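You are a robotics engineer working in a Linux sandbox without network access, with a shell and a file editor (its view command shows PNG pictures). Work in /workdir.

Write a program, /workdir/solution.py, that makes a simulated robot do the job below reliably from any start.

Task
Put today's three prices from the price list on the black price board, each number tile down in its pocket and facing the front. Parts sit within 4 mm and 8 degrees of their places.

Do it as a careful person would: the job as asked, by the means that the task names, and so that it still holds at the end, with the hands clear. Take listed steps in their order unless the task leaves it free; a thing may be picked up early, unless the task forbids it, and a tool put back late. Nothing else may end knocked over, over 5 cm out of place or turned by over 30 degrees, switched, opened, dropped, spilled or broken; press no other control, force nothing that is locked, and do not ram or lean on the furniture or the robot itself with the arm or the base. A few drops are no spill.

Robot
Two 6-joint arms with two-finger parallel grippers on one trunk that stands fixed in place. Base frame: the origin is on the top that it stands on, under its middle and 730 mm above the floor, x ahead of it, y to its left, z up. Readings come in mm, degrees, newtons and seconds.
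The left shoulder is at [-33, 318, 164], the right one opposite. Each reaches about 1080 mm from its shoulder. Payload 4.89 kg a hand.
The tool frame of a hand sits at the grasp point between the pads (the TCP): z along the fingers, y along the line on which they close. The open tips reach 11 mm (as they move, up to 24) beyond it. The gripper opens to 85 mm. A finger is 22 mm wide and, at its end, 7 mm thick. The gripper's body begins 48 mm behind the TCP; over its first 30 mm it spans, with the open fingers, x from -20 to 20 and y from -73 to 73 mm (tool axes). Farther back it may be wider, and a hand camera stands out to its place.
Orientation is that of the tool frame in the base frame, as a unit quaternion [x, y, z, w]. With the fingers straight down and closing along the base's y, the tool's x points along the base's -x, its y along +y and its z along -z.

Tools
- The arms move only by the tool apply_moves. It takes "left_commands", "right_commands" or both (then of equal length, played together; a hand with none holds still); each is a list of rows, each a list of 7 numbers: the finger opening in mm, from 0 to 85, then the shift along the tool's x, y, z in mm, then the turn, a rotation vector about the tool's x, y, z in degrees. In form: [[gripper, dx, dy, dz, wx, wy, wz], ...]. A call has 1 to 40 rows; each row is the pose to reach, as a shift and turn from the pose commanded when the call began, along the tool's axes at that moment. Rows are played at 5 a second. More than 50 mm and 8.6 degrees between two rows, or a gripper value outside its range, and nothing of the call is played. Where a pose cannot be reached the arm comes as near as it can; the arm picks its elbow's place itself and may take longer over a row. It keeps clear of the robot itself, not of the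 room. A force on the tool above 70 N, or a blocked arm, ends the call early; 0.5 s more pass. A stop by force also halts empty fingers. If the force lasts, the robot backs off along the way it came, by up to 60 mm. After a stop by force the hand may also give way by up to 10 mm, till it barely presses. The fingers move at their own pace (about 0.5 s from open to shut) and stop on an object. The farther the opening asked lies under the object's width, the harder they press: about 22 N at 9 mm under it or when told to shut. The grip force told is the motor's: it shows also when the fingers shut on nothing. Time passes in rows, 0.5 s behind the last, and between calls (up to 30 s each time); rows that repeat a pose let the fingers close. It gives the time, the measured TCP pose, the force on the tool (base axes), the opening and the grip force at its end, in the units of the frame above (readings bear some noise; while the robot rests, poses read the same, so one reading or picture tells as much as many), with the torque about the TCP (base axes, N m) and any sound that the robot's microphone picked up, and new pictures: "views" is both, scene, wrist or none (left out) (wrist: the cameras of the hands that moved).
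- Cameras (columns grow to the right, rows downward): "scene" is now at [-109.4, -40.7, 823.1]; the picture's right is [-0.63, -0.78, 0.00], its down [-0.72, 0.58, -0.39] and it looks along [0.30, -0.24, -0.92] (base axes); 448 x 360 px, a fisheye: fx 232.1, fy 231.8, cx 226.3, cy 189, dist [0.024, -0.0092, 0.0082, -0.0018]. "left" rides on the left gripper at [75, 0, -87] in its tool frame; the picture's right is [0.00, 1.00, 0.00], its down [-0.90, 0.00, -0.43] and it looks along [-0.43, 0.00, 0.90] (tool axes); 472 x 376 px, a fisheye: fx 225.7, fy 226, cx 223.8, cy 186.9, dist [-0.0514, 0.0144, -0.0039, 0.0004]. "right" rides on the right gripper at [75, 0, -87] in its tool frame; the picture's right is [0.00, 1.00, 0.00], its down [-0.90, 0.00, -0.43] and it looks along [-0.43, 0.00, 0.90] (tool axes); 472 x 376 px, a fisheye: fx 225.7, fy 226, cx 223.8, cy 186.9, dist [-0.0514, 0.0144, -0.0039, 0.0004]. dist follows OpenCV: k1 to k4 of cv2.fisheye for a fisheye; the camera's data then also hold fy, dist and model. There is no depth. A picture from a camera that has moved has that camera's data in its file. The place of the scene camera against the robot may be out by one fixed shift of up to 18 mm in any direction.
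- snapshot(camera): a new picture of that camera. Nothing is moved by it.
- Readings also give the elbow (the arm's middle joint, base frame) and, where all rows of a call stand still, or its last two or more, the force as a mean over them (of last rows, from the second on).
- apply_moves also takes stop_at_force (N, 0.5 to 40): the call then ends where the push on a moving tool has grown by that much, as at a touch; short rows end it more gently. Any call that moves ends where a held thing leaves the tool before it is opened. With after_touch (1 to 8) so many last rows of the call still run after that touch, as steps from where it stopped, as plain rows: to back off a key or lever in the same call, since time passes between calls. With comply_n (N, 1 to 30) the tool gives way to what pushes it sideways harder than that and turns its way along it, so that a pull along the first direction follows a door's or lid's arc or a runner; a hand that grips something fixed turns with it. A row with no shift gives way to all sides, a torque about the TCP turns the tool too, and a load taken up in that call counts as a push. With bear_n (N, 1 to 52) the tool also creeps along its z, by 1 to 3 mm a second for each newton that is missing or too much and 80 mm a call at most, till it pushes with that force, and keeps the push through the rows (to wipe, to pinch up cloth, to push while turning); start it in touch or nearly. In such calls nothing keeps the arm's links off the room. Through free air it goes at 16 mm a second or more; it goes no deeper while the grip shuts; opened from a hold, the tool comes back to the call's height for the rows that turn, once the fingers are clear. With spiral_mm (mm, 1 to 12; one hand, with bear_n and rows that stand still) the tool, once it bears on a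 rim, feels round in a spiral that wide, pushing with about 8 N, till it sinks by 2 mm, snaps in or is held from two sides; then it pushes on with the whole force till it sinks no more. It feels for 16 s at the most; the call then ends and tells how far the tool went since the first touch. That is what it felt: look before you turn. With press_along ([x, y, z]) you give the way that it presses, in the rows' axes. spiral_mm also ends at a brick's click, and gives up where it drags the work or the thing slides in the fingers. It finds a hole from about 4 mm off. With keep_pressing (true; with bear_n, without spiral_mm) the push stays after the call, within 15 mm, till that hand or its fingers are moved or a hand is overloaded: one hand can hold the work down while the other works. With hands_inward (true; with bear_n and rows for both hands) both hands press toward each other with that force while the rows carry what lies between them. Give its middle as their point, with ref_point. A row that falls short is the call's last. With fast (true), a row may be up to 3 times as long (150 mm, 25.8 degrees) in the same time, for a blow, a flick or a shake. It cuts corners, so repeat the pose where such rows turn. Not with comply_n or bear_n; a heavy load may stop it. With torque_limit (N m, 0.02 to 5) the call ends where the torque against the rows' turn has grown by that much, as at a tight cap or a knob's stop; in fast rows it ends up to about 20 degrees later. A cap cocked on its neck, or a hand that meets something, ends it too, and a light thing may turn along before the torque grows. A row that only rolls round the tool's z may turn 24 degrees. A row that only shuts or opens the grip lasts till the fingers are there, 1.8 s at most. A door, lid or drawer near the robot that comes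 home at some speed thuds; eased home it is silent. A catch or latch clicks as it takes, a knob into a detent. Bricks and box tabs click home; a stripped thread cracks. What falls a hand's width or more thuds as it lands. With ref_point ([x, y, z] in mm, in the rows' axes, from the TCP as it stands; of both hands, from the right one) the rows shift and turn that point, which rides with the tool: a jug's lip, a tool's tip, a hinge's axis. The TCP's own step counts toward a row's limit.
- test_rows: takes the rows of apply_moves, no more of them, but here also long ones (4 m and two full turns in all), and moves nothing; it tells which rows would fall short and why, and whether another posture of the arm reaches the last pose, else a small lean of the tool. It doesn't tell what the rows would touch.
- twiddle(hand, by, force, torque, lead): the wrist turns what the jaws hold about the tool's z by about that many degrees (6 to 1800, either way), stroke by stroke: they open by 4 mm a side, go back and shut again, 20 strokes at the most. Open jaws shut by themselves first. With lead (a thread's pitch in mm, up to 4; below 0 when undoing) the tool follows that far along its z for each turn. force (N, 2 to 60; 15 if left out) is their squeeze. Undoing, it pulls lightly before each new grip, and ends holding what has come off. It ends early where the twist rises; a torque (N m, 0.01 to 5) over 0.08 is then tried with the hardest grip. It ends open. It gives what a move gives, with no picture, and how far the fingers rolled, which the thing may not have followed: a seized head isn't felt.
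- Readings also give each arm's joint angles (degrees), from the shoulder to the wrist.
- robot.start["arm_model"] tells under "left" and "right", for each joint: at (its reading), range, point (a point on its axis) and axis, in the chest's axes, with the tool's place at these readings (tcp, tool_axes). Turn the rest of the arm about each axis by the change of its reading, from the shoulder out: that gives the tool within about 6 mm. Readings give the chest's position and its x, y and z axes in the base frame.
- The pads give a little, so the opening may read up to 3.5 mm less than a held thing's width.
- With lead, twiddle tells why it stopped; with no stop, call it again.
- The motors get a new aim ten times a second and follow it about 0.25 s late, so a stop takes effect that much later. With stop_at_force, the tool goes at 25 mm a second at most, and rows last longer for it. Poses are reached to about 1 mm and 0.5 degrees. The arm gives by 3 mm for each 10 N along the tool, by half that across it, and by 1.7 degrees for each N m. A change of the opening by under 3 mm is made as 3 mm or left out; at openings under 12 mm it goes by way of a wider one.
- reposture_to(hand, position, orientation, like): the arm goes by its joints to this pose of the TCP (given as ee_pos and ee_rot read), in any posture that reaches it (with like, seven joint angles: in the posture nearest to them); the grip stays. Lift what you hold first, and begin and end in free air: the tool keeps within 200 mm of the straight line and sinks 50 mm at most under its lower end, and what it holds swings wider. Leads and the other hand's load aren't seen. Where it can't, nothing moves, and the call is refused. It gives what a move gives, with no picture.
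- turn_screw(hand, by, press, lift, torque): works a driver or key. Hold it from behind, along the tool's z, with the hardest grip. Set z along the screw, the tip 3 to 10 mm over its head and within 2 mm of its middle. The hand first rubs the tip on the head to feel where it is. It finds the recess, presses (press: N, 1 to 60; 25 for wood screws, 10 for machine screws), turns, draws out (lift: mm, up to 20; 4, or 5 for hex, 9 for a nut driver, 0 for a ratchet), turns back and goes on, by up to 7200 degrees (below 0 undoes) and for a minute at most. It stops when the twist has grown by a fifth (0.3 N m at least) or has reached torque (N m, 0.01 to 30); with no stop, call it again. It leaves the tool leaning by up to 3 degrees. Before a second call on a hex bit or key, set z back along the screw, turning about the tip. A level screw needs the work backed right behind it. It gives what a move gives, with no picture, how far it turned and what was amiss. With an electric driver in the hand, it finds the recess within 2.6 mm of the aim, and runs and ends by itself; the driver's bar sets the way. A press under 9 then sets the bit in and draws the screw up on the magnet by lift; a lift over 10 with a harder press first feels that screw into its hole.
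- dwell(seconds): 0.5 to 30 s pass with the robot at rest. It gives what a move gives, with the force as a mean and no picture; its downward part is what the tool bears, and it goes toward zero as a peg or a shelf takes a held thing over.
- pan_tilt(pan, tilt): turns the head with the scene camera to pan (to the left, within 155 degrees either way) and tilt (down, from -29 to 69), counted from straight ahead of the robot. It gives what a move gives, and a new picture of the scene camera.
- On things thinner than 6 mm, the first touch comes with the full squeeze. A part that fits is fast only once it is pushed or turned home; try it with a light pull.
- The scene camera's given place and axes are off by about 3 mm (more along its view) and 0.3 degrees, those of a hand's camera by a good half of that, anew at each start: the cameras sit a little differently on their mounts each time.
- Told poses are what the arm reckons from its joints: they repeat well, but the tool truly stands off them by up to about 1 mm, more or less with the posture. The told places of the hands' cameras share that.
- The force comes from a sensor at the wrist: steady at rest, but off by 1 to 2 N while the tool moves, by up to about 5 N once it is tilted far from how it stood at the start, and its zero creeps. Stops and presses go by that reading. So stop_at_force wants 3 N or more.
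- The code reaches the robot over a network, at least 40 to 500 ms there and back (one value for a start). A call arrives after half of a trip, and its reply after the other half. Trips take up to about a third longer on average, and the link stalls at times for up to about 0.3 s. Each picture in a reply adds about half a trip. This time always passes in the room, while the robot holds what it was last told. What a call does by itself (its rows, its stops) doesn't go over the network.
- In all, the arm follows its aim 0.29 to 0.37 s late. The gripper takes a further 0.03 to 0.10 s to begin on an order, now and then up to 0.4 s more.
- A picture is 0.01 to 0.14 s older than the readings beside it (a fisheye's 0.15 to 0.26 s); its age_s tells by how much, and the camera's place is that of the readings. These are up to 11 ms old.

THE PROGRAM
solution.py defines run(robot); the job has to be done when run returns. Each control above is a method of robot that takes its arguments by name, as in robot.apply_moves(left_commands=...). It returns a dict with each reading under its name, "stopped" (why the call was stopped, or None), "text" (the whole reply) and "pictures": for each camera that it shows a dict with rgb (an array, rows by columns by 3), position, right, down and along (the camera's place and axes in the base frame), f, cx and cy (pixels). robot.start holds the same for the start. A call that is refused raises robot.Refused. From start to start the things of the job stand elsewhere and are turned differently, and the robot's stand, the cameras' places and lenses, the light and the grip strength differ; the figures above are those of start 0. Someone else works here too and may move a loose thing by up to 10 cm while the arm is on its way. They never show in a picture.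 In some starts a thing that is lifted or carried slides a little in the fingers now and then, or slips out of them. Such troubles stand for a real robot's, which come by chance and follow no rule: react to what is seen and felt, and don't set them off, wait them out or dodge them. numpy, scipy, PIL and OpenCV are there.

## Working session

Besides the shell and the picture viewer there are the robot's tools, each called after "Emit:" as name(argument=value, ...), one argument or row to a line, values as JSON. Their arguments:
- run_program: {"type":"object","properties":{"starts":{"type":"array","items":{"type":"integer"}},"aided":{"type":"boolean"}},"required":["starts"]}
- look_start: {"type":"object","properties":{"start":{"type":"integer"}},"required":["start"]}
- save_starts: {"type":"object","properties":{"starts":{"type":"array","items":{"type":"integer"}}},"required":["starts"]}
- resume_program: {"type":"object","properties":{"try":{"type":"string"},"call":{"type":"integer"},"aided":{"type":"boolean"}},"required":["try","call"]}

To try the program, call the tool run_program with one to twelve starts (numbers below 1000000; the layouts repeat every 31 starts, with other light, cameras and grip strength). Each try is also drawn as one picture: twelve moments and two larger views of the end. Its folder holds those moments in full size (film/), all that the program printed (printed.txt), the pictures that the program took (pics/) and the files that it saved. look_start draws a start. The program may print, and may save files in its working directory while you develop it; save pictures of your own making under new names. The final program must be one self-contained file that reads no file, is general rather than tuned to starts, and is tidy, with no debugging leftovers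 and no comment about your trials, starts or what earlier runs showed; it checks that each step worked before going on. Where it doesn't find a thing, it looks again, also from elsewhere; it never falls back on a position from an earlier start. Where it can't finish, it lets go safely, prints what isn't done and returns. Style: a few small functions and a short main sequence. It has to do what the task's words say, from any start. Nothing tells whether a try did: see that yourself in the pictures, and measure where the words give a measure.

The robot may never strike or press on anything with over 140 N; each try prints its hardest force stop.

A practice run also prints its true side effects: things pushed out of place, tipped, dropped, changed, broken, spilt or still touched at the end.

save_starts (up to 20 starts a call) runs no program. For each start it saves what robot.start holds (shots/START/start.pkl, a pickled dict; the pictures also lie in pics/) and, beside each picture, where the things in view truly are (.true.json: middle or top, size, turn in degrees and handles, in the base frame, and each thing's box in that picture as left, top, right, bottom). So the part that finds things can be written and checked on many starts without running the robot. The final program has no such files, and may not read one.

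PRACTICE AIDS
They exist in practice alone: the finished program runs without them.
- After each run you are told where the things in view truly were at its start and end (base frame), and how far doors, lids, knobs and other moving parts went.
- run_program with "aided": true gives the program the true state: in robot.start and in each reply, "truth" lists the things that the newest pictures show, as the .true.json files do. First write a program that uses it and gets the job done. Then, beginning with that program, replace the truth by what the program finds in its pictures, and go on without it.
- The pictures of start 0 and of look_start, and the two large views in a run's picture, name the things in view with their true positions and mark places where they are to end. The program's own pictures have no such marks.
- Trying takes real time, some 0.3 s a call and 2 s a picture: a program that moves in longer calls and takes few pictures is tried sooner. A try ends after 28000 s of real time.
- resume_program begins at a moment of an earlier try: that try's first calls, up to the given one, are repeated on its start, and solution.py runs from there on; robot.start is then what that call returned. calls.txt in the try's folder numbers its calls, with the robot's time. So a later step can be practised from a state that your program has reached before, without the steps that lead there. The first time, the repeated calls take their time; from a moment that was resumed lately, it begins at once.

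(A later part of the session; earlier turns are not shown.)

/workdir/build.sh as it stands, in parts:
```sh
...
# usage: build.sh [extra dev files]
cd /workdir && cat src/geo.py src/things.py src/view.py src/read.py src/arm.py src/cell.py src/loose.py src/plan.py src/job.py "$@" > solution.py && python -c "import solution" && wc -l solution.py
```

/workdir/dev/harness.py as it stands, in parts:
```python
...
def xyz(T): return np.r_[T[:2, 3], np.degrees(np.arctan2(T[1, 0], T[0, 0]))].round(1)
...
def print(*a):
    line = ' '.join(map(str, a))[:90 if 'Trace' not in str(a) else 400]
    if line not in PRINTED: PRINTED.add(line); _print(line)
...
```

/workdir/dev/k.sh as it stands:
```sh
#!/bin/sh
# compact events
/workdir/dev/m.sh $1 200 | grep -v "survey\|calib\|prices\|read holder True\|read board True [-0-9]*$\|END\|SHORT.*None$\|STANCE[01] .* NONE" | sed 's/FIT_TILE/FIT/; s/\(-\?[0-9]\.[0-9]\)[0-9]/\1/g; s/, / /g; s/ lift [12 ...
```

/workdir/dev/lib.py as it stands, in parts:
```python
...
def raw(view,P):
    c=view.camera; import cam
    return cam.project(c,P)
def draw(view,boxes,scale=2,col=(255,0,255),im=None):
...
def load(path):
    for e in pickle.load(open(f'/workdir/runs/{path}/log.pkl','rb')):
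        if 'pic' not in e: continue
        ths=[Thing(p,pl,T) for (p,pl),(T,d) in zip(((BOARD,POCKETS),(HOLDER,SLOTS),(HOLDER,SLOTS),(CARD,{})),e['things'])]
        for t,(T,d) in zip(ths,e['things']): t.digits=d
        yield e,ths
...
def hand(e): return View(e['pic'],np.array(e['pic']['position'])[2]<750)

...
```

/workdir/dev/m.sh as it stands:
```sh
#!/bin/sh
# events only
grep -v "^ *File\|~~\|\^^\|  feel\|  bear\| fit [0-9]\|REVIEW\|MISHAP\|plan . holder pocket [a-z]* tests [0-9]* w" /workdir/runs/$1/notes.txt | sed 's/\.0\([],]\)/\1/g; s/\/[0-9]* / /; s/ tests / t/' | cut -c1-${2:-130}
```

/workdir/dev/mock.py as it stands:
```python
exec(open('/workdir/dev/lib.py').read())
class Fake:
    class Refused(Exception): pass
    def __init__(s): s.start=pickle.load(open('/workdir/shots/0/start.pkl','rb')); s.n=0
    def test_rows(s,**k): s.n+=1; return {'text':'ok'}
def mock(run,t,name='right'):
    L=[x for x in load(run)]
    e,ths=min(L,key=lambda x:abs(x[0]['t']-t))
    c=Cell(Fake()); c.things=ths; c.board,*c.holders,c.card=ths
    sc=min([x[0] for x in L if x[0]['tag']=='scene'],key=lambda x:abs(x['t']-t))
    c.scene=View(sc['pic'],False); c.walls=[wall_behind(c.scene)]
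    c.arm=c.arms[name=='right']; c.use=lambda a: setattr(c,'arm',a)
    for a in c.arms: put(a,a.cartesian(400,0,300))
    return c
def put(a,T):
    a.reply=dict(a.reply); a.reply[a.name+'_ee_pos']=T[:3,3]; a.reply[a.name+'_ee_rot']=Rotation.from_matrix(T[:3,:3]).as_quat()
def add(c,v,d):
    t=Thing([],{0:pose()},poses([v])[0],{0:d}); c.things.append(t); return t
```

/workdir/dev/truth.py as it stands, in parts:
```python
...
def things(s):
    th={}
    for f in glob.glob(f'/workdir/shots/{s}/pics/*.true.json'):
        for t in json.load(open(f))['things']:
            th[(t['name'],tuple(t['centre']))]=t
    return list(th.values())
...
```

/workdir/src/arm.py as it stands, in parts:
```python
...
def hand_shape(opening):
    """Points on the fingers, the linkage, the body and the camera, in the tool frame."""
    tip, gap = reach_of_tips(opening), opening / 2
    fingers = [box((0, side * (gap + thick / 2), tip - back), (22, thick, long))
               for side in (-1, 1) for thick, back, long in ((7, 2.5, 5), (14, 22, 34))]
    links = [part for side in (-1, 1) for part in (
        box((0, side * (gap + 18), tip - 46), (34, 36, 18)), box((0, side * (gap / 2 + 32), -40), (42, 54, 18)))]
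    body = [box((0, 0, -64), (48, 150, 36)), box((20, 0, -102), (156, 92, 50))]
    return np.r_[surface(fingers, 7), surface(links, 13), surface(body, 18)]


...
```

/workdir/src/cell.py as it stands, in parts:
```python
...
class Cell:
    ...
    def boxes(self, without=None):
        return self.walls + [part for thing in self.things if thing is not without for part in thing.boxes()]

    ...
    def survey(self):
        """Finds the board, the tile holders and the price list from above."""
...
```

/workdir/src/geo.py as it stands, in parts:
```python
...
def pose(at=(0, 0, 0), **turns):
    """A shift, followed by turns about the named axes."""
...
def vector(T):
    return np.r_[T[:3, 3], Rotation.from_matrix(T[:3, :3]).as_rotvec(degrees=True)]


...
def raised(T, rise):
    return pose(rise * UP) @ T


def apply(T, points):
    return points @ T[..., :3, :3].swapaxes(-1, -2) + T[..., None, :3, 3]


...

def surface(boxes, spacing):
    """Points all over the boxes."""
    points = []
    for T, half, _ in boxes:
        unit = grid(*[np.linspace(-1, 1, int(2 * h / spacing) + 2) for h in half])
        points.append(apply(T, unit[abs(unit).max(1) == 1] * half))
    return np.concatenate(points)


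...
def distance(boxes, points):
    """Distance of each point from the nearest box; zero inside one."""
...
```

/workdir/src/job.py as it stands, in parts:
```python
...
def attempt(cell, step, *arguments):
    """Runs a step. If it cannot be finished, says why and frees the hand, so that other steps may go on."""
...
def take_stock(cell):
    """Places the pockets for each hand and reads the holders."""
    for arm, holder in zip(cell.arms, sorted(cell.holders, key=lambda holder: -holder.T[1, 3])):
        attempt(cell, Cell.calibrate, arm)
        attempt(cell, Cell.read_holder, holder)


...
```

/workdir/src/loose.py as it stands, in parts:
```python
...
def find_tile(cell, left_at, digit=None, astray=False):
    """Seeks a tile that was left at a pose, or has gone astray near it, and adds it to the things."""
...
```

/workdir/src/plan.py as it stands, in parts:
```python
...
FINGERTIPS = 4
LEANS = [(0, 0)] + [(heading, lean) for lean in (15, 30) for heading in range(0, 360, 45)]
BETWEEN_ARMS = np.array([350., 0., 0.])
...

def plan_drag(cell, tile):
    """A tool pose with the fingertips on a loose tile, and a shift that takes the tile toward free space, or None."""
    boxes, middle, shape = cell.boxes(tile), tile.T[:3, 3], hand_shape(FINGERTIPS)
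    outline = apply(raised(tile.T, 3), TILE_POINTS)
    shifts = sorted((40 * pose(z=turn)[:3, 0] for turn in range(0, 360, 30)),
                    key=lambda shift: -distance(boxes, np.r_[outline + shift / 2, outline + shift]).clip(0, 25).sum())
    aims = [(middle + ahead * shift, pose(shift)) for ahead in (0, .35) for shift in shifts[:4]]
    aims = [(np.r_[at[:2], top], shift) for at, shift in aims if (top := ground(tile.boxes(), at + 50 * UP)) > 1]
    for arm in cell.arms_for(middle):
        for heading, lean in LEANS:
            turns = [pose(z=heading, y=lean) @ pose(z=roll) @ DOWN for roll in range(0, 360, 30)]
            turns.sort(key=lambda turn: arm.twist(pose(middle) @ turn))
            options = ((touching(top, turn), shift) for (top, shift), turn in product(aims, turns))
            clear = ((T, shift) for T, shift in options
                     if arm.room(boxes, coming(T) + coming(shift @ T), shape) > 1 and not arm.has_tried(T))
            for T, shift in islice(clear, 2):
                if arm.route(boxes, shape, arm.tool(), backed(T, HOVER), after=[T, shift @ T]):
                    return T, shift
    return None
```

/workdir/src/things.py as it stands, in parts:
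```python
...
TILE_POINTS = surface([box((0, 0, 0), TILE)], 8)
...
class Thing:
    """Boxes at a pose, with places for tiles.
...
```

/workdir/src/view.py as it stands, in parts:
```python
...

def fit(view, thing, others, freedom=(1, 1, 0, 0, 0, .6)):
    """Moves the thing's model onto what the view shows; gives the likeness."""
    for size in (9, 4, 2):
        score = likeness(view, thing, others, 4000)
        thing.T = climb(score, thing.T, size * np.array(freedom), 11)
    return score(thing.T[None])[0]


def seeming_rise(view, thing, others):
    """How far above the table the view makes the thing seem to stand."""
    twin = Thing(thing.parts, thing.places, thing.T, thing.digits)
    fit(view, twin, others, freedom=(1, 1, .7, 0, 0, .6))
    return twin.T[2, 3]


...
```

Emit:
run_program(
  starts=[361,362,363,364,366,367,368,369,371,382,387,377],
  aided=true,
)

```text
start 361: the program ran to its end; ended at 3348 s after 1960 calls; force stops 0; side effects: none; picture: runs/034_start361/film.png
truly, at the start (base frame, mm): number two tile middle [351.0, 21.0, 32.0], turned -78.0 degrees; number four tile middle [298.0, 10.0, 32.0], turned -78.0 degrees; number five tile middle [304.0, -496.0, 32.0], turned -101.0 degrees; number zero tile middle [396.0, 77.0, 32.0], turned -78.0 degrees; number one tile middle [342.0, 65.0, 32.0], turned -78.0 degrees; number nine tile middle [196.0, -474.0, 32.0], turned -101.0 degrees; number zero tile middle [405.0, 33.0, 32.0], turned -78.0 degrees; number zero tile middle [415.0, -11.0, 32.0], turned -78.0 degrees; number eight tile middle [232.0, -573.0, 32.0], turned -101.0 degrees; number seven tile middle [241.0, -529.0, 32.0], turned -101.0 degrees; number five tile middle [295.0, -540.0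, 32.0], turned -101.0 degrees; number three tile middle [361.0, -23.0, 32.0], turned -78.0 degrees; number three tile middle [288.0, 54.0, 32.0], turned -78.0 degrees; tile holder middle [351.0, 21.0, 9.0], turned -78.0 degrees; price list middle [497.0, -331.0, 133.0], turned -103.0 degrees; number six tile middle [286.0, -584.0, 32.0], turned -101.0 degrees
truly, at the end (base frame, mm): number two tile middle [337.0, -228.0, 105.0], turned -90.0 degrees; number four tile middle [337.0, -268.0, 105.0], turned -90.0 degrees; number five tile middle [337.0, -308.0, 105.0], turned -90.0 degrees; number zero tile middle [337.0, -348.0, 105.0], turned -90.0 degrees; number one tile middle [287.0, -229.0, 69.0], turned -90.0 degrees; number nine tile middle [287.0, -268.0, 69.0], turned -89.0 degrees; number zero tile middle [287.0, -348.0, 69.0], turned -90.0 degrees; number zero tile middle [287.0, -308.0, 69.0], turned -89.0 degrees; number eight tile middle [237.0, -268.0, 33.0], turned -89.0 degrees; number seven tile middle [237.0, -308.0, 33.0], turned -90.0 degrees; number five tile middle [237.0, -348.0, 33.0], turned -90.0 degrees; mill rotor middle [420.0, 535.0, 66.0], turned -90.0 degrees
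Setback: a 0 would not go into its pocket
end 3347 4627

start 362: the program ran to its end; ended at 1018 s after 574 calls; force stops 0; side effects: none; picture: runs/034_start362/film.png
truly, at the start (base frame, mm): number two tile middle [371.0, 166.0, 32.0], turned -81.0 degrees; number four tile middle [316.0, 157.0, 32.0], turned -81.0 degrees; number five tile middle [346.0, -396.0, 32.0], turned -118.0 degrees; number zero tile middle [418.0, 218.0, 32.0], turned -81.0 degrees; number one tile middle [364.0, 210.0, 32.0], turned -81.0 degrees; number nine tile middle [248.0, -345.0, 32.0], turned -118.0 degrees; number zero tile middle [425.0, 174.0, 32.0], turned -81.0 degrees; number zero tile middle [432.0, 129.0, 32.0], turned -81.0 degrees; number eight tile middle [255.0, -450.0, 32.0], turned -118.0 degrees; number seven tile middle [276.0, -410.0, 32.0], turned -118.0 degrees; number five tile middle [325.0, -436.0, 32.0], turned -118.0 degrees; number six tile middle [304.0, -476.0, 32.0], turned -118.0 degrees; number six tile middle [297.0, -371.0, 32.0], turned -118.0 degrees; price list middle [605.0, -155.0, 133.0], turned -92.0 degrees; number three tile middle [378.0, 121.0, 32.0], turned -81.0 degrees; tile holder middle [276.0, -410.0, 9.0], turned -118.0 degrees
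truly, at the end (base frame, mm): number two tile middle [337.0, -128.0, 105.0], turned -90.0 degrees; number four tile middle [337.0, -168.0, 105.0], turned -90.0 degrees; number five tile middle [337.0, -208.0, 105.0], turned -90.0 degrees; number zero tile middle [337.0, -248.0, 105.0], turned -90.0 degrees; number one tile middle [287.0, -128.0, 69.0], turned -90.0 degrees; number nine tile middle [287.0, -168.0, 69.0], turned -90.0 degrees; number zero tile middle [287.0, -208.0, 69.0], turned -90.0 degrees; number zero tile middle [287.0, -248.0, 69.0], turned -90.0 degrees; number eight tile middle [237.0, -168.0, 33.0], turned -90.0 degrees; number seven tile middle [237.0, -208.0, 33.0], turned -90.0 degrees; number five tile middle [237.0, -248.0, 33.0], turned -90.0 degrees
end 1018 1610

start 363: the program ran to its end; ended at 1210 s after 755 calls; force stops 0; side effects: none; picture: runs/034_start363/film.png
truly, at the start (base frame, mm): number two tile middle [262.0, 69.0, 32.0], turned -93.0 degrees; number four tile middle [207.0, 72.0, 32.0], turned -93.0 degrees; number five tile middle [317.0, -426.0, 32.0], turned -60.0 degrees; number zero tile middle [319.0, 111.0, 32.0], turned -93.0 degrees; number one tile middle [264.0, 114.0, 32.0], turned -93.0 degrees; number nine tile middle [222.0, -480.0, 32.0], turned -60.0 degrees; number zero tile middle [317.0, 66.0, 32.0], turned -93.0 degrees; number zero tile middle [314.0, 21.0, 32.0], turned -93.0 degrees; number eight tile middle [314.0, -531.0, 32.0], turned -60.0 degrees; number seven tile middle [292.0, -492.0, 32.0], turned -60.0 degrees; number five tile middle [339.0, -465.0, 32.0], turned -60.0 degrees; number six tile middle [362.0, -504.0, 32.0], turned -60.0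 degrees; number six tile middle [269.0, -453.0, 32.0], turned -60.0 degrees; tile holder middle [292.0, -492.0, 9.0], turned -60.0 degrees; price list middle [576.0, -217.0, 133.0], turned -98.0 degrees; number three tile middle [259.0, 24.0, 32.0], turned -93.0 degrees
truly, at the end (base frame, mm): number two tile middle [337.0, -228.0, 105.0], turned -90.0 degrees; number four tile middle [337.0, -269.0, 105.0], turned -90.0 degrees; number five tile middle [337.0, -308.0, 105.0], turned -90.0 degrees; number zero tile middle [337.0, -348.0, 105.0], turned -90.0 degrees; number one tile middle [287.0, -228.0, 69.0], turned -90.0 degrees; number nine tile middle [287.0, -269.0, 69.0], turned -90.0 degrees; number zero tile middle [287.0, -309.0, 69.0], turned -90.0 degrees; number zero tile middle [287.0, -349.0, 69.0], turned -91.0 degrees; number eight tile middle [237.0, -268.0, 33.0], turned -90.0 degrees; number seven tile middle [237.0, -308.0, 33.0], turned -90.0 degrees; number five tile middle [237.0, -348.0, 33.0], turned -90.0 degrees; mill rotor middle [420.0, 535.0, 66.0], turned -90.0 degrees
end 1210 1969

start 364: the program ran to its end; ended at 623 s after 366 calls; force stops 0; side effects: none; picture: runs/034_start364/film.png
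truly, at the start (base frame, mm): number two tile middle [228.0, 112.0, 32.0], turned -87.0 degrees; number four tile middle [173.0, 110.0, 32.0], turned -87.0 degrees; number five tile middle [339.0, -427.0, 32.0], turned -107.0 degrees; number zero tile middle [280.0, 160.0, 32.0], turned -87.0 degrees; number one tile middle [225.0, 157.0, 32.0], turned -87.0 degrees; number nine tile middle [234.0, -394.0, 32.0], turned -107.0 degrees; number zero tile middle [283.0, 115.0, 32.0], turned -87.0 degrees; number zero tile middle [285.0, 70.0, 32.0], turned -87.0 degrees; number eight tile middle [260.0, -496.0, 32.0], turned -107.0 degrees; number seven tile middle [274.0, -453.0, 32.0], turned -107.0 degrees; number five tile middle [326.0, -470.0, 32.0], turned -107.0 degrees; price list middle [557.0, -117.0, 133.0], turned -78.0 degrees; number three tile middle [230.0, 68.0, 32.0], turned -87.0 degrees
truly, at the end (base frame, mm): number two tile middle [337.0, -178.0, 105.0], turned -90.0 degrees; number four tile middle [337.0, -218.0, 105.0], turned -90.0 degrees; number five tile middle [337.0, -258.0, 105.0], turned -90.0 degrees; number zero tile middle [337.0, -298.0, 105.0], turned -90.0 degrees; number one tile middle [287.0, -178.0, 69.0], turned -90.0 degrees; number nine tile middle [287.0, -218.0, 69.0], turned -90.0 degrees; number zero tile middle [287.0, -258.0, 69.0], turned -90.0 degrees; number zero tile middle [287.0, -298.0, 69.0], turned -90.0 degrees; number eight tile middle [237.0, -218.0, 33.0], turned -90.0 degrees; number seven tile middle [237.0, -258.0, 33.0], turned -90.0 degrees; number five tile middle [237.0, -298.0, 33.0], turned -90.0 degrees
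end 623 1074

start 366: the program ran to its end; ended at 2886 s after 4220 calls; force stops 0; side effects: none; picture: runs/034_start366/film.png
truly, at the start (base frame, mm): number two tile middle [239.0, 69.0, 32.0], turned -113.0 degrees; number four tile middle [188.0, 90.0, 32.0], turned -113.0 degrees; number five tile middle [379.0, -465.0, 32.0], turned -83.0 degrees; number zero tile middle [307.0, 88.0, 32.0], turned -113.0 degrees; number one tile middle [257.0, 110.0, 32.0], turned -113.0 degrees; number nine tile middle [270.0, -479.0, 32.0], turned -83.0 degrees; number zero tile middle [289.0, 47.0, 32.0], turned -113.0 degrees; number zero tile middle [272.0, 6.0, 32.0], turned -113.0 degrees; number eight tile middle [336.0, -561.0, 32.0], turned -83.0 degrees; number seven tile middle [330.0, -516.0, 32.0], turned -83.0 degrees; number five tile middle [385.0, -510.0, 32.0], turned -83.0 degrees; price list middle [500.0, -121.0, 133.0], turned -92.0 degrees; number three tile middle [221.0, 27.0, 32.0], turned -113.0 degrees
truly, at the end (base frame, mm): number two tile middle [337.0, -228.0, 105.0], turned -90.0 degrees; number four tile middle [337.0, -269.0, 105.0], turned -90.0 degrees; number five tile middle [337.0, -309.0, 105.0], turned -90.0 degrees; number zero tile middle [337.0, -349.0, 105.0], turned -90.0 degrees; number one tile middle [287.0, -228.0, 69.0], turned -90.0 degrees; number nine tile middle [287.0, -268.0, 69.0], turned -90.0 degrees; number zero tile middle [287.0, -308.0, 69.0], turned -90.0 degrees; number zero tile middle [286.0, -349.0, 69.0], turned -90.0 degrees; number eight tile middle [148.0, -390.0, 16.0], turned -52.0 degrees; number seven tile middle [236.0, -308.0, 33.0], turned -90.0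 degrees; number five tile middle [236.0, -348.0, 33.0], turned -90.0 degrees; mill rotor middle [420.0, 535.0, 66.0], turned -90.0 degrees
Setback: there is no tile with a 8
The prices are not all set: these pockets (row from the front, place from the right) are n
end 2886 5520

start 367: the program ran to its end; ended at 1225 s after 831 calls; force stops 0; side effects: none; picture: runs/034_start367/film.png
truly, at the start (base frame, mm): number two tile middle [208.0, 67.0, 32.0], turned -99.0 degrees; number four tile middle [154.0, 75.0, 32.0], turned -99.0 degrees; number five tile middle [423.0, -397.0, 32.0], turned -100.0 degrees; number zero tile middle [269.0, 103.0, 32.0], turned -99.0 degrees; number one tile middle [215.0, 112.0, 32.0], turned -99.0 degrees; number nine tile middle [314.0, -379.0, 32.0], turned -100.0 degrees; number zero tile middle [263.0, 59.0, 32.0], turned -99.0 degrees; number zero tile middle [256.0, 14.0, 32.0], turned -99.0 degrees; number eight tile middle [354.0, -477.0, 32.0], turned -100.0 degrees; number seven tile middle [361.0, -433.0, 32.0], turned -100.0 degrees; number five tile middle [415.0, -442.0, 32.0], turned -100.0 degrees; price list middle [489.0, -51.0, 133.0], turned -86.0 degrees; number six tile middle [408.0, -486.0, 32.0], turned -100.0 degrees; number three tile middle [202.0, 23.0, 32.0], turned -99.0 degrees
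truly, at the end (base frame, mm): number two tile middle [337.0, -178.0, 105.0], turned -90.0 degrees; number four tile middle [337.0, -218.0, 105.0], turned -91.0 degrees; number five tile middle [337.0, -258.0, 105.0], turned -90.0 degrees; number zero tile middle [337.0, -298.0, 105.0], turned -90.0 degrees; number one tile middle [287.0, -178.0, 69.0], turned -90.0 degrees; number nine tile middle [287.0, -218.0, 69.0], turned -90.0 degrees; number zero tile middle [287.0, -258.0, 69.0], turned -90.0 degrees; number zero tile middle [287.0, -298.0, 69.0], turned -90.0 degrees; number eight tile middle [237.0, -218.0, 33.0], turned -90.0 degrees; number seven tile middle [237.0, -258.0, 33.0], turned -90.0 degrees; number five tile middle [237.0, -298.0, 33.0], turned -90.0 degrees
end 1225 2056

start 368: the program ran to its end; ended at 943 s after 518 calls; force stops 0; side effects: none; picture: runs/034_start368/film.png
truly, at the start (base frame, mm): number two tile middle [151.0, 170.0, 32.0], turned -109.0 degrees; number five tile middle [345.0, -258.0, 32.0], turned -94.0 degrees; number zero tile middle [218.0, 195.0, 32.0], turned -109.0 degrees; number one tile middle [166.0, 213.0, 32.0], turned -109.0 degrees; number nine tile middle [236.0, -250.0, 32.0], turned -94.0 degrees; number zero tile middle [203.0, 152.0, 32.0], turned -109.0 degrees; number zero tile middle [189.0, 110.0, 32.0], turned -109.0 degrees; number eight tile middle [284.0, -344.0, 32.0], turned -94.0 degrees; number seven tile middle [287.0, -299.0, 32.0], turned -94.0 degrees; number five tile middle [342.0, -303.0, 32.0], turned -94.0 degrees; price list middle [545.0, 25.0, 133.0], turned -107.0 degrees; number six tile middle [338.0, -348.0, 32.0], turned -94.0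 degrees; number six tile middle [290.0, -254.0, 32.0], turned -94.0 degrees; tile holder middle [287.0, -299.0, 9.0], turned -94.0 degrees
truly, at the end (base frame, mm): number two tile middle [337.0, -29.0, 105.0], turned -90.0 degrees; number four tile middle [337.0, -68.0, 105.0], turned -90.0 degrees; number five tile middle [337.0, -108.0, 105.0], turned -90.0 degrees; number zero tile middle [337.0, -148.0, 105.0], turned -90.0 degrees; number one tile middle [287.0, -29.0, 69.0], turned -90.0 degrees; number nine tile middle [287.0, -68.0, 69.0], turned -90.0 degrees; number zero tile middle [287.0, -108.0, 69.0], turned -90.0 degrees; number zero tile middle [287.0, -148.0, 69.0], turned -90.0 degrees; number eight tile middle [237.0, -68.0, 33.0], turned -90.0 degrees; number seven tile middle [237.0, -108.0, 33.0], turned -90.0 degrees; number five tile middle [237.0, -148.0, 33.0], turned -89.0 degrees
end 943 1543

start 369: the program ran to its end; ended at 1098 s after 722 calls; force stops 0; side effects: none; picture: runs/034_start369/film.png
truly, at the start (base frame, mm): number two tile middle [164.0, 123.0, 32.0], turned -120.0 degrees; number four tile middle [117.0, 151.0, 32.0], turned -120.0 degrees; number five tile middle [345.0, -392.0, 32.0], turned -115.0 degrees; number zero tile middle [234.0, 134.0, 32.0], turned -120.0 degrees; number one tile middle [187.0, 162.0, 32.0], turned -120.0 degrees; number nine tile middle [246.0, -345.0, 32.0], turned -115.0 degrees; number zero tile middle [211.0, 95.0, 32.0], turned -120.0 degrees; number zero tile middle [189.0, 57.0, 32.0], turned -120.0 degrees; number eight tile middle [257.0, -450.0, 32.0], turned -115.0 degrees; number seven tile middle [276.0, -410.0, 32.0], turned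 -115.0 degrees; number five tile middle [326.0, -433.0, 32.0], turned -115.0 degrees; price list middle [581.0, -131.0, 133.0], turned -94.0 degrees; number three tile middle [141.0, 84.0, 32.0], turned -120.0 degrees
truly, at the end (base frame, mm): number two tile middle [337.0, -128.0, 105.0], turned -90.0 degrees; number four tile middle [337.0, -168.0, 105.0], turned -90.0 degrees; number five tile middle [337.0, -208.0, 105.0], turned -89.0 degrees; number zero tile middle [337.0, -248.0, 105.0], turned -90.0 degrees; number one tile middle [287.0, -128.0, 69.0], turned -90.0 degrees; number nine tile middle [287.0, -168.0, 69.0], turned -90.0 degrees; number zero tile middle [287.0, -208.0, 69.0], turned -90.0 degrees; number zero tile middle [287.0, -248.0, 69.0], turned -90.0 degrees; number eight tile middle [237.0, -168.0, 33.0], turned -90.0 degrees; number seven tile middle [237.0, -208.0, 33.0], turned -90.0 degrees; number five tile middle [237.0, -248.0, 33.0], turned -90.0 degrees
end 1098 1827

start 371: the program ran to its end; ended at 1404 s after 857 calls; force stops 0; side effects: none; picture: runs/034_start371/film.png
truly, at the start (base frame, mm): number two tile middle [308.0, 62.0, 32.0], turned -59.0 degrees; number four tile middle [260.0, 34.0, 32.0], turned -59.0 degrees; number five tile middle [297.0, -414.0, 32.0], turned -61.0 degrees; number zero tile middle [332.0, 129.0, 32.0], turned -59.0 degrees; number one tile middle [284.0, 101.0, 32.0], turned -59.0 degrees; number nine tile middle [201.0, -468.0, 32.0], turned -61.0 degrees; number zero tile middle [355.0, 90.0, 32.0], turned -59.0 degrees; number zero tile middle [378.0, 52.0, 32.0], turned -59.0 degrees; number eight tile middle [292.0, -520.0, 32.0],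 turned -61.0 degrees; number seven tile middle [271.0, -481.0, 32.0], turned -61.0 degrees; number five tile middle [319.0, -454.0, 32.0], turned -61.0 degrees; number three tile middle [331.0, 23.0, 32.0], turned -59.0 degrees; price list middle [531.0, -183.0, 133.0], turned -88.0 degrees; tile holder middle [308.0, 62.0, 9.0], turned -59.0 degrees; number three tile middle [237.0, 73.0, 32.0], turned -59.0 degrees
truly, at the end (base frame, mm): number two tile middle [337.0, -228.0, 105.0], turned -89.0 degrees; number four tile middle [337.0, -268.0, 105.0], turned -90.0 degrees; number five tile middle [337.0, -308.0, 105.0], turned -90.0 degrees; number zero tile middle [337.0, -348.0, 105.0], turned -90.0 degrees; number one tile middle [287.0, -228.0, 69.0], turned -90.0 degrees; number nine tile middle [287.0, -268.0, 69.0], turned -90.0 degrees; number zero tile middle [287.0, -308.0, 69.0], turned -90.0 degrees; number zero tile middle [287.0, -348.0, 69.0], turned -90.0 degrees; number eight tile middle [237.0, -268.0, 33.0], turned -90.0 degrees; number seven tile middle [237.0, -308.0, 33.0], turned -90.0 degrees; number five tile middle [237.0, -348.0, 33.0], turned -90.0 degrees; mill rotor middle [420.0, 535.0, 66.0], turned -90.0 degrees
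end 1404 2187

start 382: the program ran to its end; ended at 1374 s after 992 calls; force stops 0; side effects: none; picture: runs/034_start382/film.png
truly, at the start (base frame, mm): number two tile middle [227.0, 73.0, 32.0], turned -98.0 degrees; number four tile middle [172.0, 80.0, 32.0], turned -98.0 degrees; number five tile middle [299.0, -466.0, 32.0], turned -79.0 degrees; number zero tile middle [287.0, 110.0, 32.0], turned -98.0 degrees; number one tile middle [233.0, 117.0, 32.0], turned -98.0 degrees; number nine tile middle [191.0, -486.0, 32.0], turned -79.0 degrees; number zero tile middle [281.0, 65.0, 32.0], turned -98.0 degrees; number zero tile middle [275.0, 20.0, 32.0], turned -98.0 degrees; number eight tile middle [262.0, -564.0, 32.0], turned -79.0 degrees; number seven tile middle [253.0, -520.0, 32.0], turned -79.0 degrees; number five tile middle [308.0, -510.0, 32.0], turned -79.0 degrees; price list middle [503.0, -123.0, 133.0], turned -88.0 degrees; number three tile middle [220.0, 28.0, 32.0], turned -98.0 degrees
truly, at the end (base frame, mm): number two tile middle [337.0, -228.0, 105.0], turned -90.0 degrees; number four tile middle [337.0, -268.0, 105.0], turned -90.0 degrees; number five tile middle [337.0, -308.0, 105.0], turned -90.0 degrees; number zero tile middle [337.0, -348.0, 105.0], turned -90.0 degrees; number one tile middle [286.0, -228.0, 69.0], turned -90.0 degrees; number nine tile middle [287.0, -268.0, 69.0], turned -90.0 degrees; number zero tile middle [287.0, -308.0, 69.0], turned -90.0 degrees; number zero tile middle [287.0, -348.0, 69.0], turned -90.0 degrees; number eight tile middle [237.0, -268.0, 33.0], turned -90.0 degrees; number seven tile middle [237.0, -308.0, 33.0], turned -89.0 degrees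; number five tile middle [237.0, -348.0, 33.0], turned -90.0 degrees; mill rotor middle [420.0, 535.0, 66.0], turned -90.0 degrees
end 1374 2125

start 387: the program ran to its end; ended at 919 s after 470 calls; force stops 0; side effects: none; picture: runs/034_start387/film.png
truly, at the start (base frame, mm): number two tile middle [393.0, 170.0, 32.0], turned -98.0 degrees; number four tile middle [338.0, 177.0, 32.0], turned -98.0 degrees; number five tile middle [311.0, -371.0, 32.0], turned -121.0 degrees; number zero tile middle [453.0, 207.0, 32.0], turned -98.0 degrees; number one tile middle [399.0, 214.0, 32.0], turned -98.0 degrees; number nine tile middle [216.0, -315.0, 32.0], turned -121.0 degrees; number zero tile middle [447.0, 162.0, 32.0], turned -98.0 degrees; number zero tile middle [441.0, 118.0, 32.0], turned -98.0 degrees; number eight tile middle [217.0, -420.0, 32.0], turned -121.0 degrees; number seven tile middle [240.0, -382.0, 32.0], turned -121.0 degrees; number five tile middle [287.0, -410.0, 32.0], turned -121.0 degrees; number three tile middle [387.0, 125.0, 32.0], turned -98.0 degrees; tile holder middle [393.0, 170.0, 9.0], turned -98.0 degrees; number three tile middle [344.0, 222.0, 32.0], turned -98.0 degrees; price list middle [527.0, -200.0, 133.0], turned -86.0 degrees
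truly, at the end (base frame, mm): number two tile middle [337.0, -128.0, 105.0], turned -90.0 degrees; number four tile middle [337.0, -168.0, 105.0], turned -90.0 degrees; number five tile middle [337.0, -209.0, 105.0], turned -90.0 degrees; number zero tile middle [337.0, -248.0, 105.0], turned -90.0 degrees; number one tile middle [287.0, -128.0, 69.0], turned -90.0 degrees; number nine tile middle [287.0, -168.0, 69.0], turned -90.0 degrees; number zero tile middle [287.0, -209.0, 69.0], turned -90.0 degrees; number zero tile middle [287.0, -248.0, 69.0], turned -90.0 degrees; number eight tile middle [236.0, -168.0, 33.0], turned -90.0 degrees; number seven tile middle [237.0, -208.0, 33.0], turned -90.0 degrees; number five tile middle [236.0, -248.0, 33.0], turned -90.0 degrees; number three tile middle [345.0, 221.0, 32.0], turned -98.0 degrees
end 919 1507

start 377: the program ran to its end; ended at 915 s after 615 calls; force stops 0; side effects: none; picture: runs/034_start377/film.png
truly, at the start (base frame, mm): number two tile middle [339.0, 76.0, 32.0], turned -82.0 degrees; number four tile middle [285.0, 68.0, 32.0], turned -82.0 degrees; number five tile middle [369.0, -437.0, 32.0], turned -81.0 degrees; number zero tile middle [387.0, 128.0, 32.0], turned -82.0 degrees; number one tile middle [333.0, 120.0, 32.0], turned -82.0 degrees; number nine tile middle [261.0, -454.0, 32.0], turned -81.0 degrees; number zero tile middle [394.0, 84.0, 32.0], turned -82.0 degrees; number zero tile middle [400.0, 39.0, 32.0], turned -82.0 degrees; number eight tile middle [329.0, -534.0, 32.0], turned -81.0 degrees; number seven tile middle [322.0, -490.0, 32.0], turned -81.0 degrees; number five tile middle [376.0, -481.0, 32.0], turned -81.0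 degrees; number three tile middle [346.0, 31.0, 32.0], turned -82.0 degrees; price list middle [553.0, -139.0, 133.0], turned -95.0 degrees; tile holder middle [339.0, 76.0, 9.0], turned -82.0 degrees; number three tile middle [278.0, 112.0, 32.0], turned -82.0 degrees
truly, at the end (base frame, mm): number two tile middle [337.0, -228.0, 105.0], turned -90.0 degrees; number four tile middle [337.0, -268.0, 105.0], turned -90.0 degrees; number five tile middle [336.0, -308.0, 105.0], turned -90.0 degrees; number zero tile middle [337.0, -348.0, 105.0], turned -90.0 degrees; number one tile middle [287.0, -228.0, 69.0], turned -90.0 degrees; number nine tile middle [287.0, -269.0, 69.0], turned -90.0 degrees; number zero tile middle [287.0, -309.0, 69.0], turned -90.0 degrees; number zero tile middle [287.0, -349.0, 69.0], turned -90.0 degrees; number eight tile middle [237.0, -268.0, 33.0], turned -90.0 degrees; number seven tile middle [236.0, -308.0, 33.0], turned -90.0 degrees; number five tile middle [237.0, -348.0, 33.0], turned -90.0 degrees; mill rotor middle [420.0, 535.0, 66.0], turned -90.0 degrees
end 915 1578
```

```bash
cd /workdir; grep -h "DETOUR\|SHORT.*stopped" runs/034_*/notes.txt | cut -c1-150 | head -6; dev/k.sh 034_start366 130 | grep -v "NEW_WHITE None" | sed 's/  TRUE/ T/' | head -14; echo; dev/k.sh 034_start361 110 | grep -v "NEW_WHITE" | sed 's/TRUE.*turned/t/; s/FIT [0-9]* [0-9] \[[-0-9 ]*\]/F/' | awk -F' ' '$1>700' | head -44
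```

```text
674/69 DETOUR left [158.2, -362.0, 38.4, 32.9, -146.8, 8.7] [0.0, 50.0, 40.0]
352/57   SHORT right [375.8, -321.6, 98.1, -127.2, -127.2, 0.5] [375.5, -321.5, 59.0, 127.3, 127.3, -0.4] 3.9 stopped in row 3 (right hand): the held 

202 DROP right [322 -370 195]
212 NEW_WHITE [145 -390 3]
270 FIT 33 5 [145 -390 15] [147 -390 16] [0 1 0] 590 T {('eight' 148 -390 16 -52 90)}  turned [0 -1 -0] None
423 None tile STANCE2 left t2 NONE
447 DRAG [147 -390 16] False
591 None tile! STANCE2 left t2 NONE
591 SETBACK there is no tile with a 8
629 DROP right [300 -372 162]
639 NEW_WHITE [240 -410 3]
678 FIT 40 5 [240 -410 15] [239 -408 2] [1 0 0] 1428 T {('five' 240 -409 3 4 90)}  turned [1 -0 -0] None
728 None tile STANCE2 left t30 w 32.0 slant 0 [90 -225 2]
797 FIT 45 5 [90 -225 15] [90 -226 2] [1 0 0] 1433 T {('five' 91 -227 3 45 90)}  turned [1 0 -0] None
824 None tile STANCE1 right t19 w 50.0 slant 45 [570 -480 16]

741 F [75 -225 2] [1 0 0] 1411  t [1 0 -0] None
764 None tile STANCE0 left t12 w 32.0 slant 45 [150 -165 25]
849 F [148 -164 25] [0 0 1] 284  t [0 -0 1] 5
877 5 tile pocket right t35 w 5.0 slant 30 [238 -348 33]
943 None holder STANCE0 right t42 w 32.0 slant 30 [210 -720 25]
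1014 F [211 -718 25] [0 0 1] 632  t [0 0 1] 9
1033 9 tile pocket right t3 w 5.0 slant 0 [287 -268 69]
1142 DROP right [408 -121 195]
1188 F [407 -130 2] [1 0 0] 531  t [1 -0 -0] None
1224 None tile STANCE2 left t1 NONE
1260 F [407 -131 2] [1 0 0] 581  t [1 -0 0] None
1260 DRAG [407 -130 2] True
1288 None tile STANCE2 left t4 w 32.0 slant 0 [570 15 2]
1343 F [408 -130 2] [1 0 0] 583  t [1 0 -0] None
1380 None tile STANCE2 left t1 NONE
1415 F [407 -131 2] [1 0 0] 590  t [1 0 0] None
1415 DRAG [408 -130 2] True
1451 None tile STANCE2 right t1 NONE
1490 F [408 -130 2] [1 0 0] 586  t [1 0 -0] None
1490 DRAG [407 -131 2] True
1527 None tile STANCE2 left t1 NONE
1578 F [408 -129 2] [1 0 0] 604  t [1 0 0] None
1578 DRAG [408 -130 2] True
1606 None tile STANCE2 right t14 w 32.0 slant 0 [225 240 2]
1672 F [408 -130 2] [1 0 0] 584  t [1 0 -0] None
1714 None tile STANCE2 left t15 NONE
1752 F [407 -131 2] [1 0 0] 591  t [1 -0 -0] None
1752 DRAG [408 -130 2] True
1788 None tile STANCE2 right t1 NONE
1827 F [407 -129 2] [1 0 0] 578  t [1 -0 0] None
1827 DRAG [407 -131 2] True
1863 None tile STANCE2 left t1 NONE
1908 F [410 -94 2] [1 0 0] 932  t [1 0 -0] None
1908 DRAG [407 -129 2] True
1945 None tile STANCE2 right t1 NONE
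1987 F [408 -93 2] [1 0 0] 1014  t [1 -0 0] None
1987 DRAG [410 -94 2] True
2029 None tile STANCE2 left t1 NONE
2068 F [408 -94 2] [1 0 0] 1028  t [1 -0 -0] None
2068 DRAG [408 -93 2] True
2108 None tile STANCE2 right t1 NONE
2152 F [408 -93 2] [1 0 0] 1055  t [1 0 0] None
2152 DRAG [408 -94 2] True
2193 None tile STANCE2 left t1 NONE
```

```bash
cd /workdir; grep -v "fit " runs/034_start366/notes.txt | awk -F/ '$1>=270 && $1<=592' | grep "plan\|DRAG" | cut -c1-80; grep -v "fit " runs/034_start361/notes.txt | awk -F/ '$1>=1188 && $1<=2700' | grep "feel\|bear\|DRAG\|plan.* w \|SHORT" | sed 's/stopped in row/s/; s/plan //' | cut -c1-72 | paste - - | head -22
```

```text
336/50 plan None tile STANCE0 left tests 5 NONE
370/71 plan None tile STANCE1 left tests 302 NONE
423/73 plan None tile STANCE2 left tests 2 NONE
447/79 DRAG [147.0, -390.0, 16.0] False
478/93 plan None tile! STANCE0 left tests 6 NONE
527/128 plan None tile! STANCE1 left tests 308 NONE
591/143 plan None tile! STANCE2 left tests 2 NONE
1237/125   feel [-0.11, -0.18, 16.9] 4.0 s 13 (l	1260/134 DRAG [407.0, -130.0, 2.0] True
1288/136 None tile STANCE2 left tests 4 w 32.0 slant 0 area 110 lift 1 t	1300/136   feel [-0.11, -0.33, 15.13] 57.2 s 8 (le
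1394/152   feel [-0.02, -0.52, 17.3] 4.4 s 12 (l	1415/160 DRAG [408.0, -130.0, 2.0] True
1464/163   feel [0.19, 0.19, 17.5] 4.0 s 12 (r	1490/171 DRAG [407.0, -131.0, 2.0] True
1540/173   feel [0.19, -0.26, 18.0] 4.4 s 12 (l	1548/173   SHORT left [434.2, 354.0, 450.0, -15.7, 179.3, 0.0] [430.2, 3
1578/181 DRAG [408.0, -130.0, 2.0] True	1606/183 None tile STANCE2 right tests 14 w 32.0 slant 0 area 110 lift 1
1622/183   feel [-0.63, -0.5, 15.53] 56.8 s 8 (ri	1728/201   feel [-0.14, 4.98, 22.37] 4.4 s 10 (l
1752/209 DRAG [408.0, -130.0, 2.0] True	1800/212   feel [-0.01, -0.12, 17.7] 3.6 s 12 (r
1827/220 DRAG [407.0, -131.0, 2.0] True	1881/226   feel [2.42, 1.72, 6.0] 4.4 s 16 (l
1884/226   bear None [0.6, -0.1, -3.5] 5.6 None	1908/235 DRAG [407.0, -129.0, 2.0] True
1958/238   feel [-0.22, 0.02, 18.6] 3.6 s 12 (r	1987/249 DRAG [410.0, -94.0, 2.0] True
2042/252   feel [0.82, -0.35, 17.8] 4.4 s 12 (l	2068/263 DRAG [408.0, -93.0, 2.0] True
2122/267   feel [1.09, 5.38, 19.37] 3.6 s 11 (r	2152/278 DRAG [408.0, -94.0, 2.0] True
2193/281 DRAG [408.0, -93.0, 2.0] False	2220/301 None tile! STANCE2 left tests 4 w 32.0 slant 0 area 110 lift 1 
2238/301   feel [0.51, -0.07, 17.73] 57.6 s 8 (le	2317/323 None tile STANCE2 right tests 16 w 32.0 slant 0 area 110 lift 1
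2334/323   feel [-0.26, -0.06, 16.43] 56.8 s 8 (ri	2430/345 DRAG [409.0, -94.0, 2.0] False
2457/365 None tile! STANCE2 left tests 5 w 32.0 slant 0 area 110 lift 1 	2480/366   feel [-0.15, 0.09, -0.47] 57.6 None
2500/366   feel [0.43, 0.07, 11.93] 32.4 s 31 (l	2542/377 None tile STANCE0 right tests 9 w 32.0 slant 45 area 21 lift 1 
2568/377   feel [0.41, -0.22, -0.59] 56.8 None	2591/377   feel [-0.05, 0.25, 11.81] 32.0 s 31 (r
2645/391 0 tile STANCE1 left tests 13 w 5.0 slant 45 area 475 lift 1 to 	2664/391   feel [-0.03, -0.93, 0.43] 30.0 None
2687/391   feel [0.2, 0.1, 11.93] 4.8 s 30 (l	
```

```bash
cd /workdir; cat > dev/w14.py <<'E'
exec(open('/workdir/dev/mock.py').read())
L=[x for x in load('034_start361') if x[0]['tag']=='ring' and 1180<x[0]['t']<1190]
ims=[]
for e,ths in L:
    v=hand(e); im=draw(v,ths[0].boxes(),3)
    u,w=raw(v,np.array([[365.,-110,70]]))[0]*3; u=int(np.clip(u,260,im.shape[1]-260)); w=int(np.clip(w,220,im.shape[0]-220))
    ims.append(im[w-220:w+220,u-260:u+260]); print(v.eye.round())
o=np.vstack([np.hstack(ims[:2]),np.hstack([ims[2],ims[4]])]); cv2.imwrite('/workdir/view/b361.png',(255*(o/255)**.7).astype(np.uint8))
e,ths=L[-1]; c=mock('034_start361',1188,'left'); tile=Thing([],{0:pose()},e['T'],{0:None}); c.things.append(tile); print(vector(tile.T).round(),[xyz(t.T) for t in ths])
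T,s=plan_drag(c,tile); print(T.round(2),s[:3,3])
P=apply(T,hand_shape(4)); 
for n,t in zip('bhhc',ths):
    d=distance(t.boxes(),P); k=d.argmin(); print(n,d[k].round(1),P[k].round(),hand_shape(4)[k].round())
E
OMP_NUM_THREADS=1 python dev/w14.py
```

```text
[ 271. -155.  204.]
[466. -39. 202.]
[ 380. -153.  243.]
[ 330. -277.  220.]
[329. -29. 220.]
[ 407. -130.    2.    6.  -90.    6.] [array([ 2.376e+02, -3.479e+02,  1.000e-01]), array([350.2,  23. ,  13.1]), array([ 241.7, -529.8,  -12.1]), array([ 468.4, -330.8,   -9.7])]
[[  -1.      0.      0.    406.91]
 [   0.      1.      0.   -130.02]
 [  -0.      0.     -1.     29.  ]
 [   0.      0.      0.      1.  ]] [8.8817842e-15 4.0000000e+01 0.0000000e+00]
b 3.8 [ 344. -176.  123.] [ 63. -46. -94.]
h 31.0 [383. -55.  75.] [ 24.  75. -46.]
h 280.9 [ 383. -205.   75.] [ 24. -75. -46.]
c 11.8 [ 465. -176.  106.] [-58. -46. -77.]
```

View /workdir/view/b361.png

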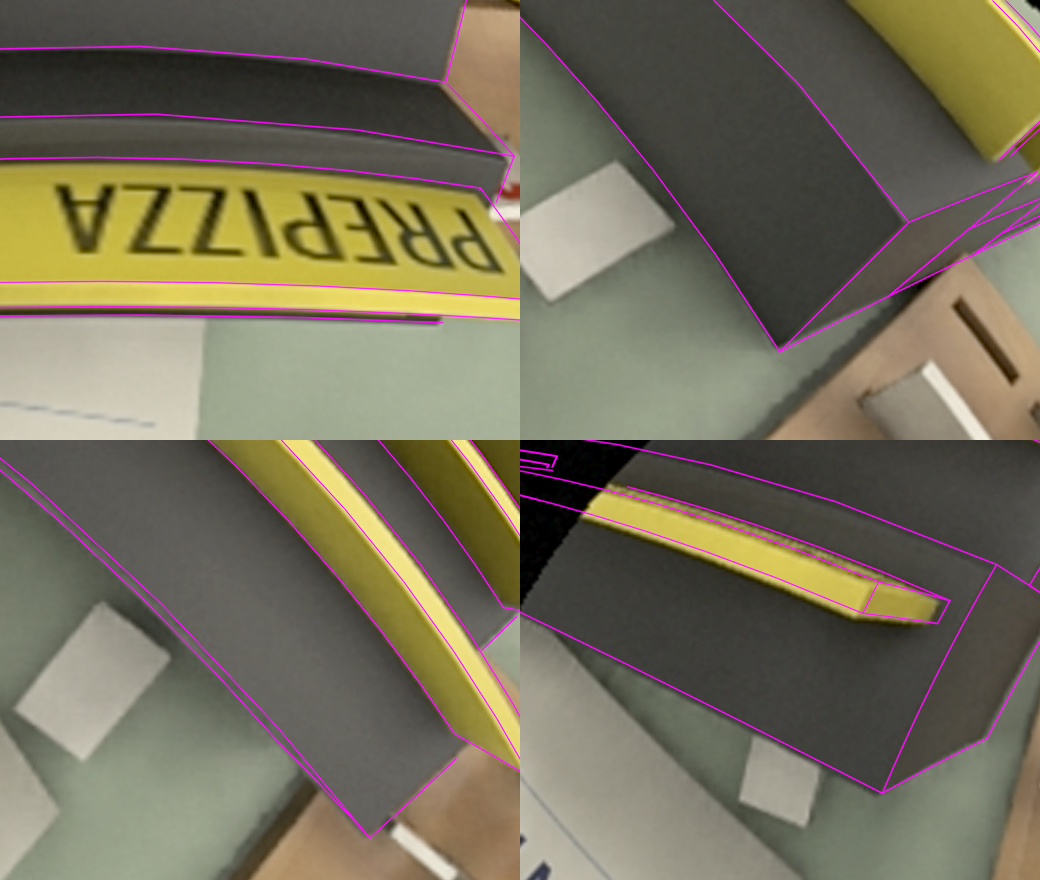

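```bash
cd /workdir; python - <<'E'
def sub(p,*pairs):
    s=open(p).read()
    for a,b in pairs:
        assert s.count(a)==1,(p,a)
        s=s.replace(a,b)
    open(p,'w').write(s)
sub('src/geo.py',
('''def surface(boxes, spacing):
    """Points all over the boxes."""''','''def surface(boxes, spacing, edges=False):
    """Points all over the boxes, or only along their edges."""'''),
('unit[abs(unit).max(1) == 1]','unit[(abs(unit) == 1).sum(1) > edges]'))
sub('src/arm.py',
('surface(body, 18)]','surface(body, 18), surface(body, 5, edges=True)]'))
sub('src/plan.py',
('for lean in (15, 30) for','for lean in (15, 30, 45) for'),
('''def plan_drag(cell, tile):''','''def freedom(cell, tile, shift):
    """How free a loose tile would be of the things and the arms' bases, on its way and after a shift."""
    outline = apply(raised(tile.T, 3), TILE_POINTS)
    space = distance(cell.boxes(tile), np.r_[outline + shift / 2, outline + shift]).clip(0, 25).mean()
    return space + min(250, *[norm(tile.T[:3, 3] + shift - arm.base) for arm in cell.arms]) / 8


def plan_drag(cell, tile):'''),
('''    outline = apply(raised(tile.T, 3), TILE_POINTS)
    shifts = sorted((40 * pose(z=turn)[:3, 0] for turn in range(0, 360, 30)),
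                    key=lambda shift: -distance(boxes, np.r_[outline + shift / 2, outline + shift]).clip(0, 25).sum())
''','''    shifts = [40 * pose(z=turn)[:3, 0] for turn in range(0, 360, 30)]
    shifts.sort(key=partial(freedom, cell, tile), reverse=True)
'''))
E
sed -i 's/^def fit(view, thing, others, freedom=/def fit(view, thing, others, leeway=/; s/np.array(freedom)/np.array(leeway)/; s/others, freedom=(1, 1, .7/others, leeway=(1, 1, .7/' src/view.py; grep -n "freedom\|leeway" src/*.py | cut -c1-100
OMP_NUM_THREADS=1 python dev/w14.py | tail -9
cat > dev/only8.py <<'E'
def set_prices(cell):
    cell.survey(); take_stock(cell); cell.wanted = {(0, 2): 8}
    find_tile(cell, pose((148, -390, 16)))
    attempt(cell, fill, (0, 2), 8)
E
./build.sh dev/only8.py dev/harness.py; awk '$2>=210 && $2<=216' runs/034_start366/calls.txt | head -3
```

```text
src/plan.py:127:def freedom(cell, tile, shift):
src/plan.py:138:    shifts.sort(key=partial(freedom, cell, tile), reverse=True)
src/view.py:106:def fit(view, thing, others, leeway=(1, 1, 0, 0, 0, .6)):
src/view.py:110:        thing.T = climb(score, thing.T, size * np.array(leeway), 11)
src/view.py:117:    fit(view, twin, others, leeway=(1, 1, .7, 0, 0, .6))
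[ 407. -130.    2.    6.  -90.    6.] [array([ 2.376e+02, -3.479e+02,  1.000e-01]), array([350.2,  23. ,  13.1]), array([ 241.7, -529.8,  -12.1]), array([ 468.4, -330.8,   -9.7])]
[[-9.2000e-01  1.8000e-01 -3.5000e-01  4.0370e+02]
 [ 3.1000e-01  8.8000e-01 -3.5000e-01 -1.1212e+02]
 [ 2.5000e-01 -4.3000e-01 -8.7000e-01  3.2430e+01]
 [ 0.0000e+00  0.0000e+00  0.0000e+00  1.0000e+00]] [8.8817842e-15 4.0000000e+01 0.0000000e+00]
b 1.3 [338. -68. 130.] [ 98. -15. -77.]
h 19.7 [442. -33.  37.] [-10.  75. -46.]
h 331.1 [ 429. -169.   99.] [-24. -75. -46.]
c 1.3 [ 480. -122.   94.] [-58. -22. -77.]
1479 solution.py
164 210.3 s apply_moves
165 211.6 s apply_moves
166 212.7 s pan_tilt
```

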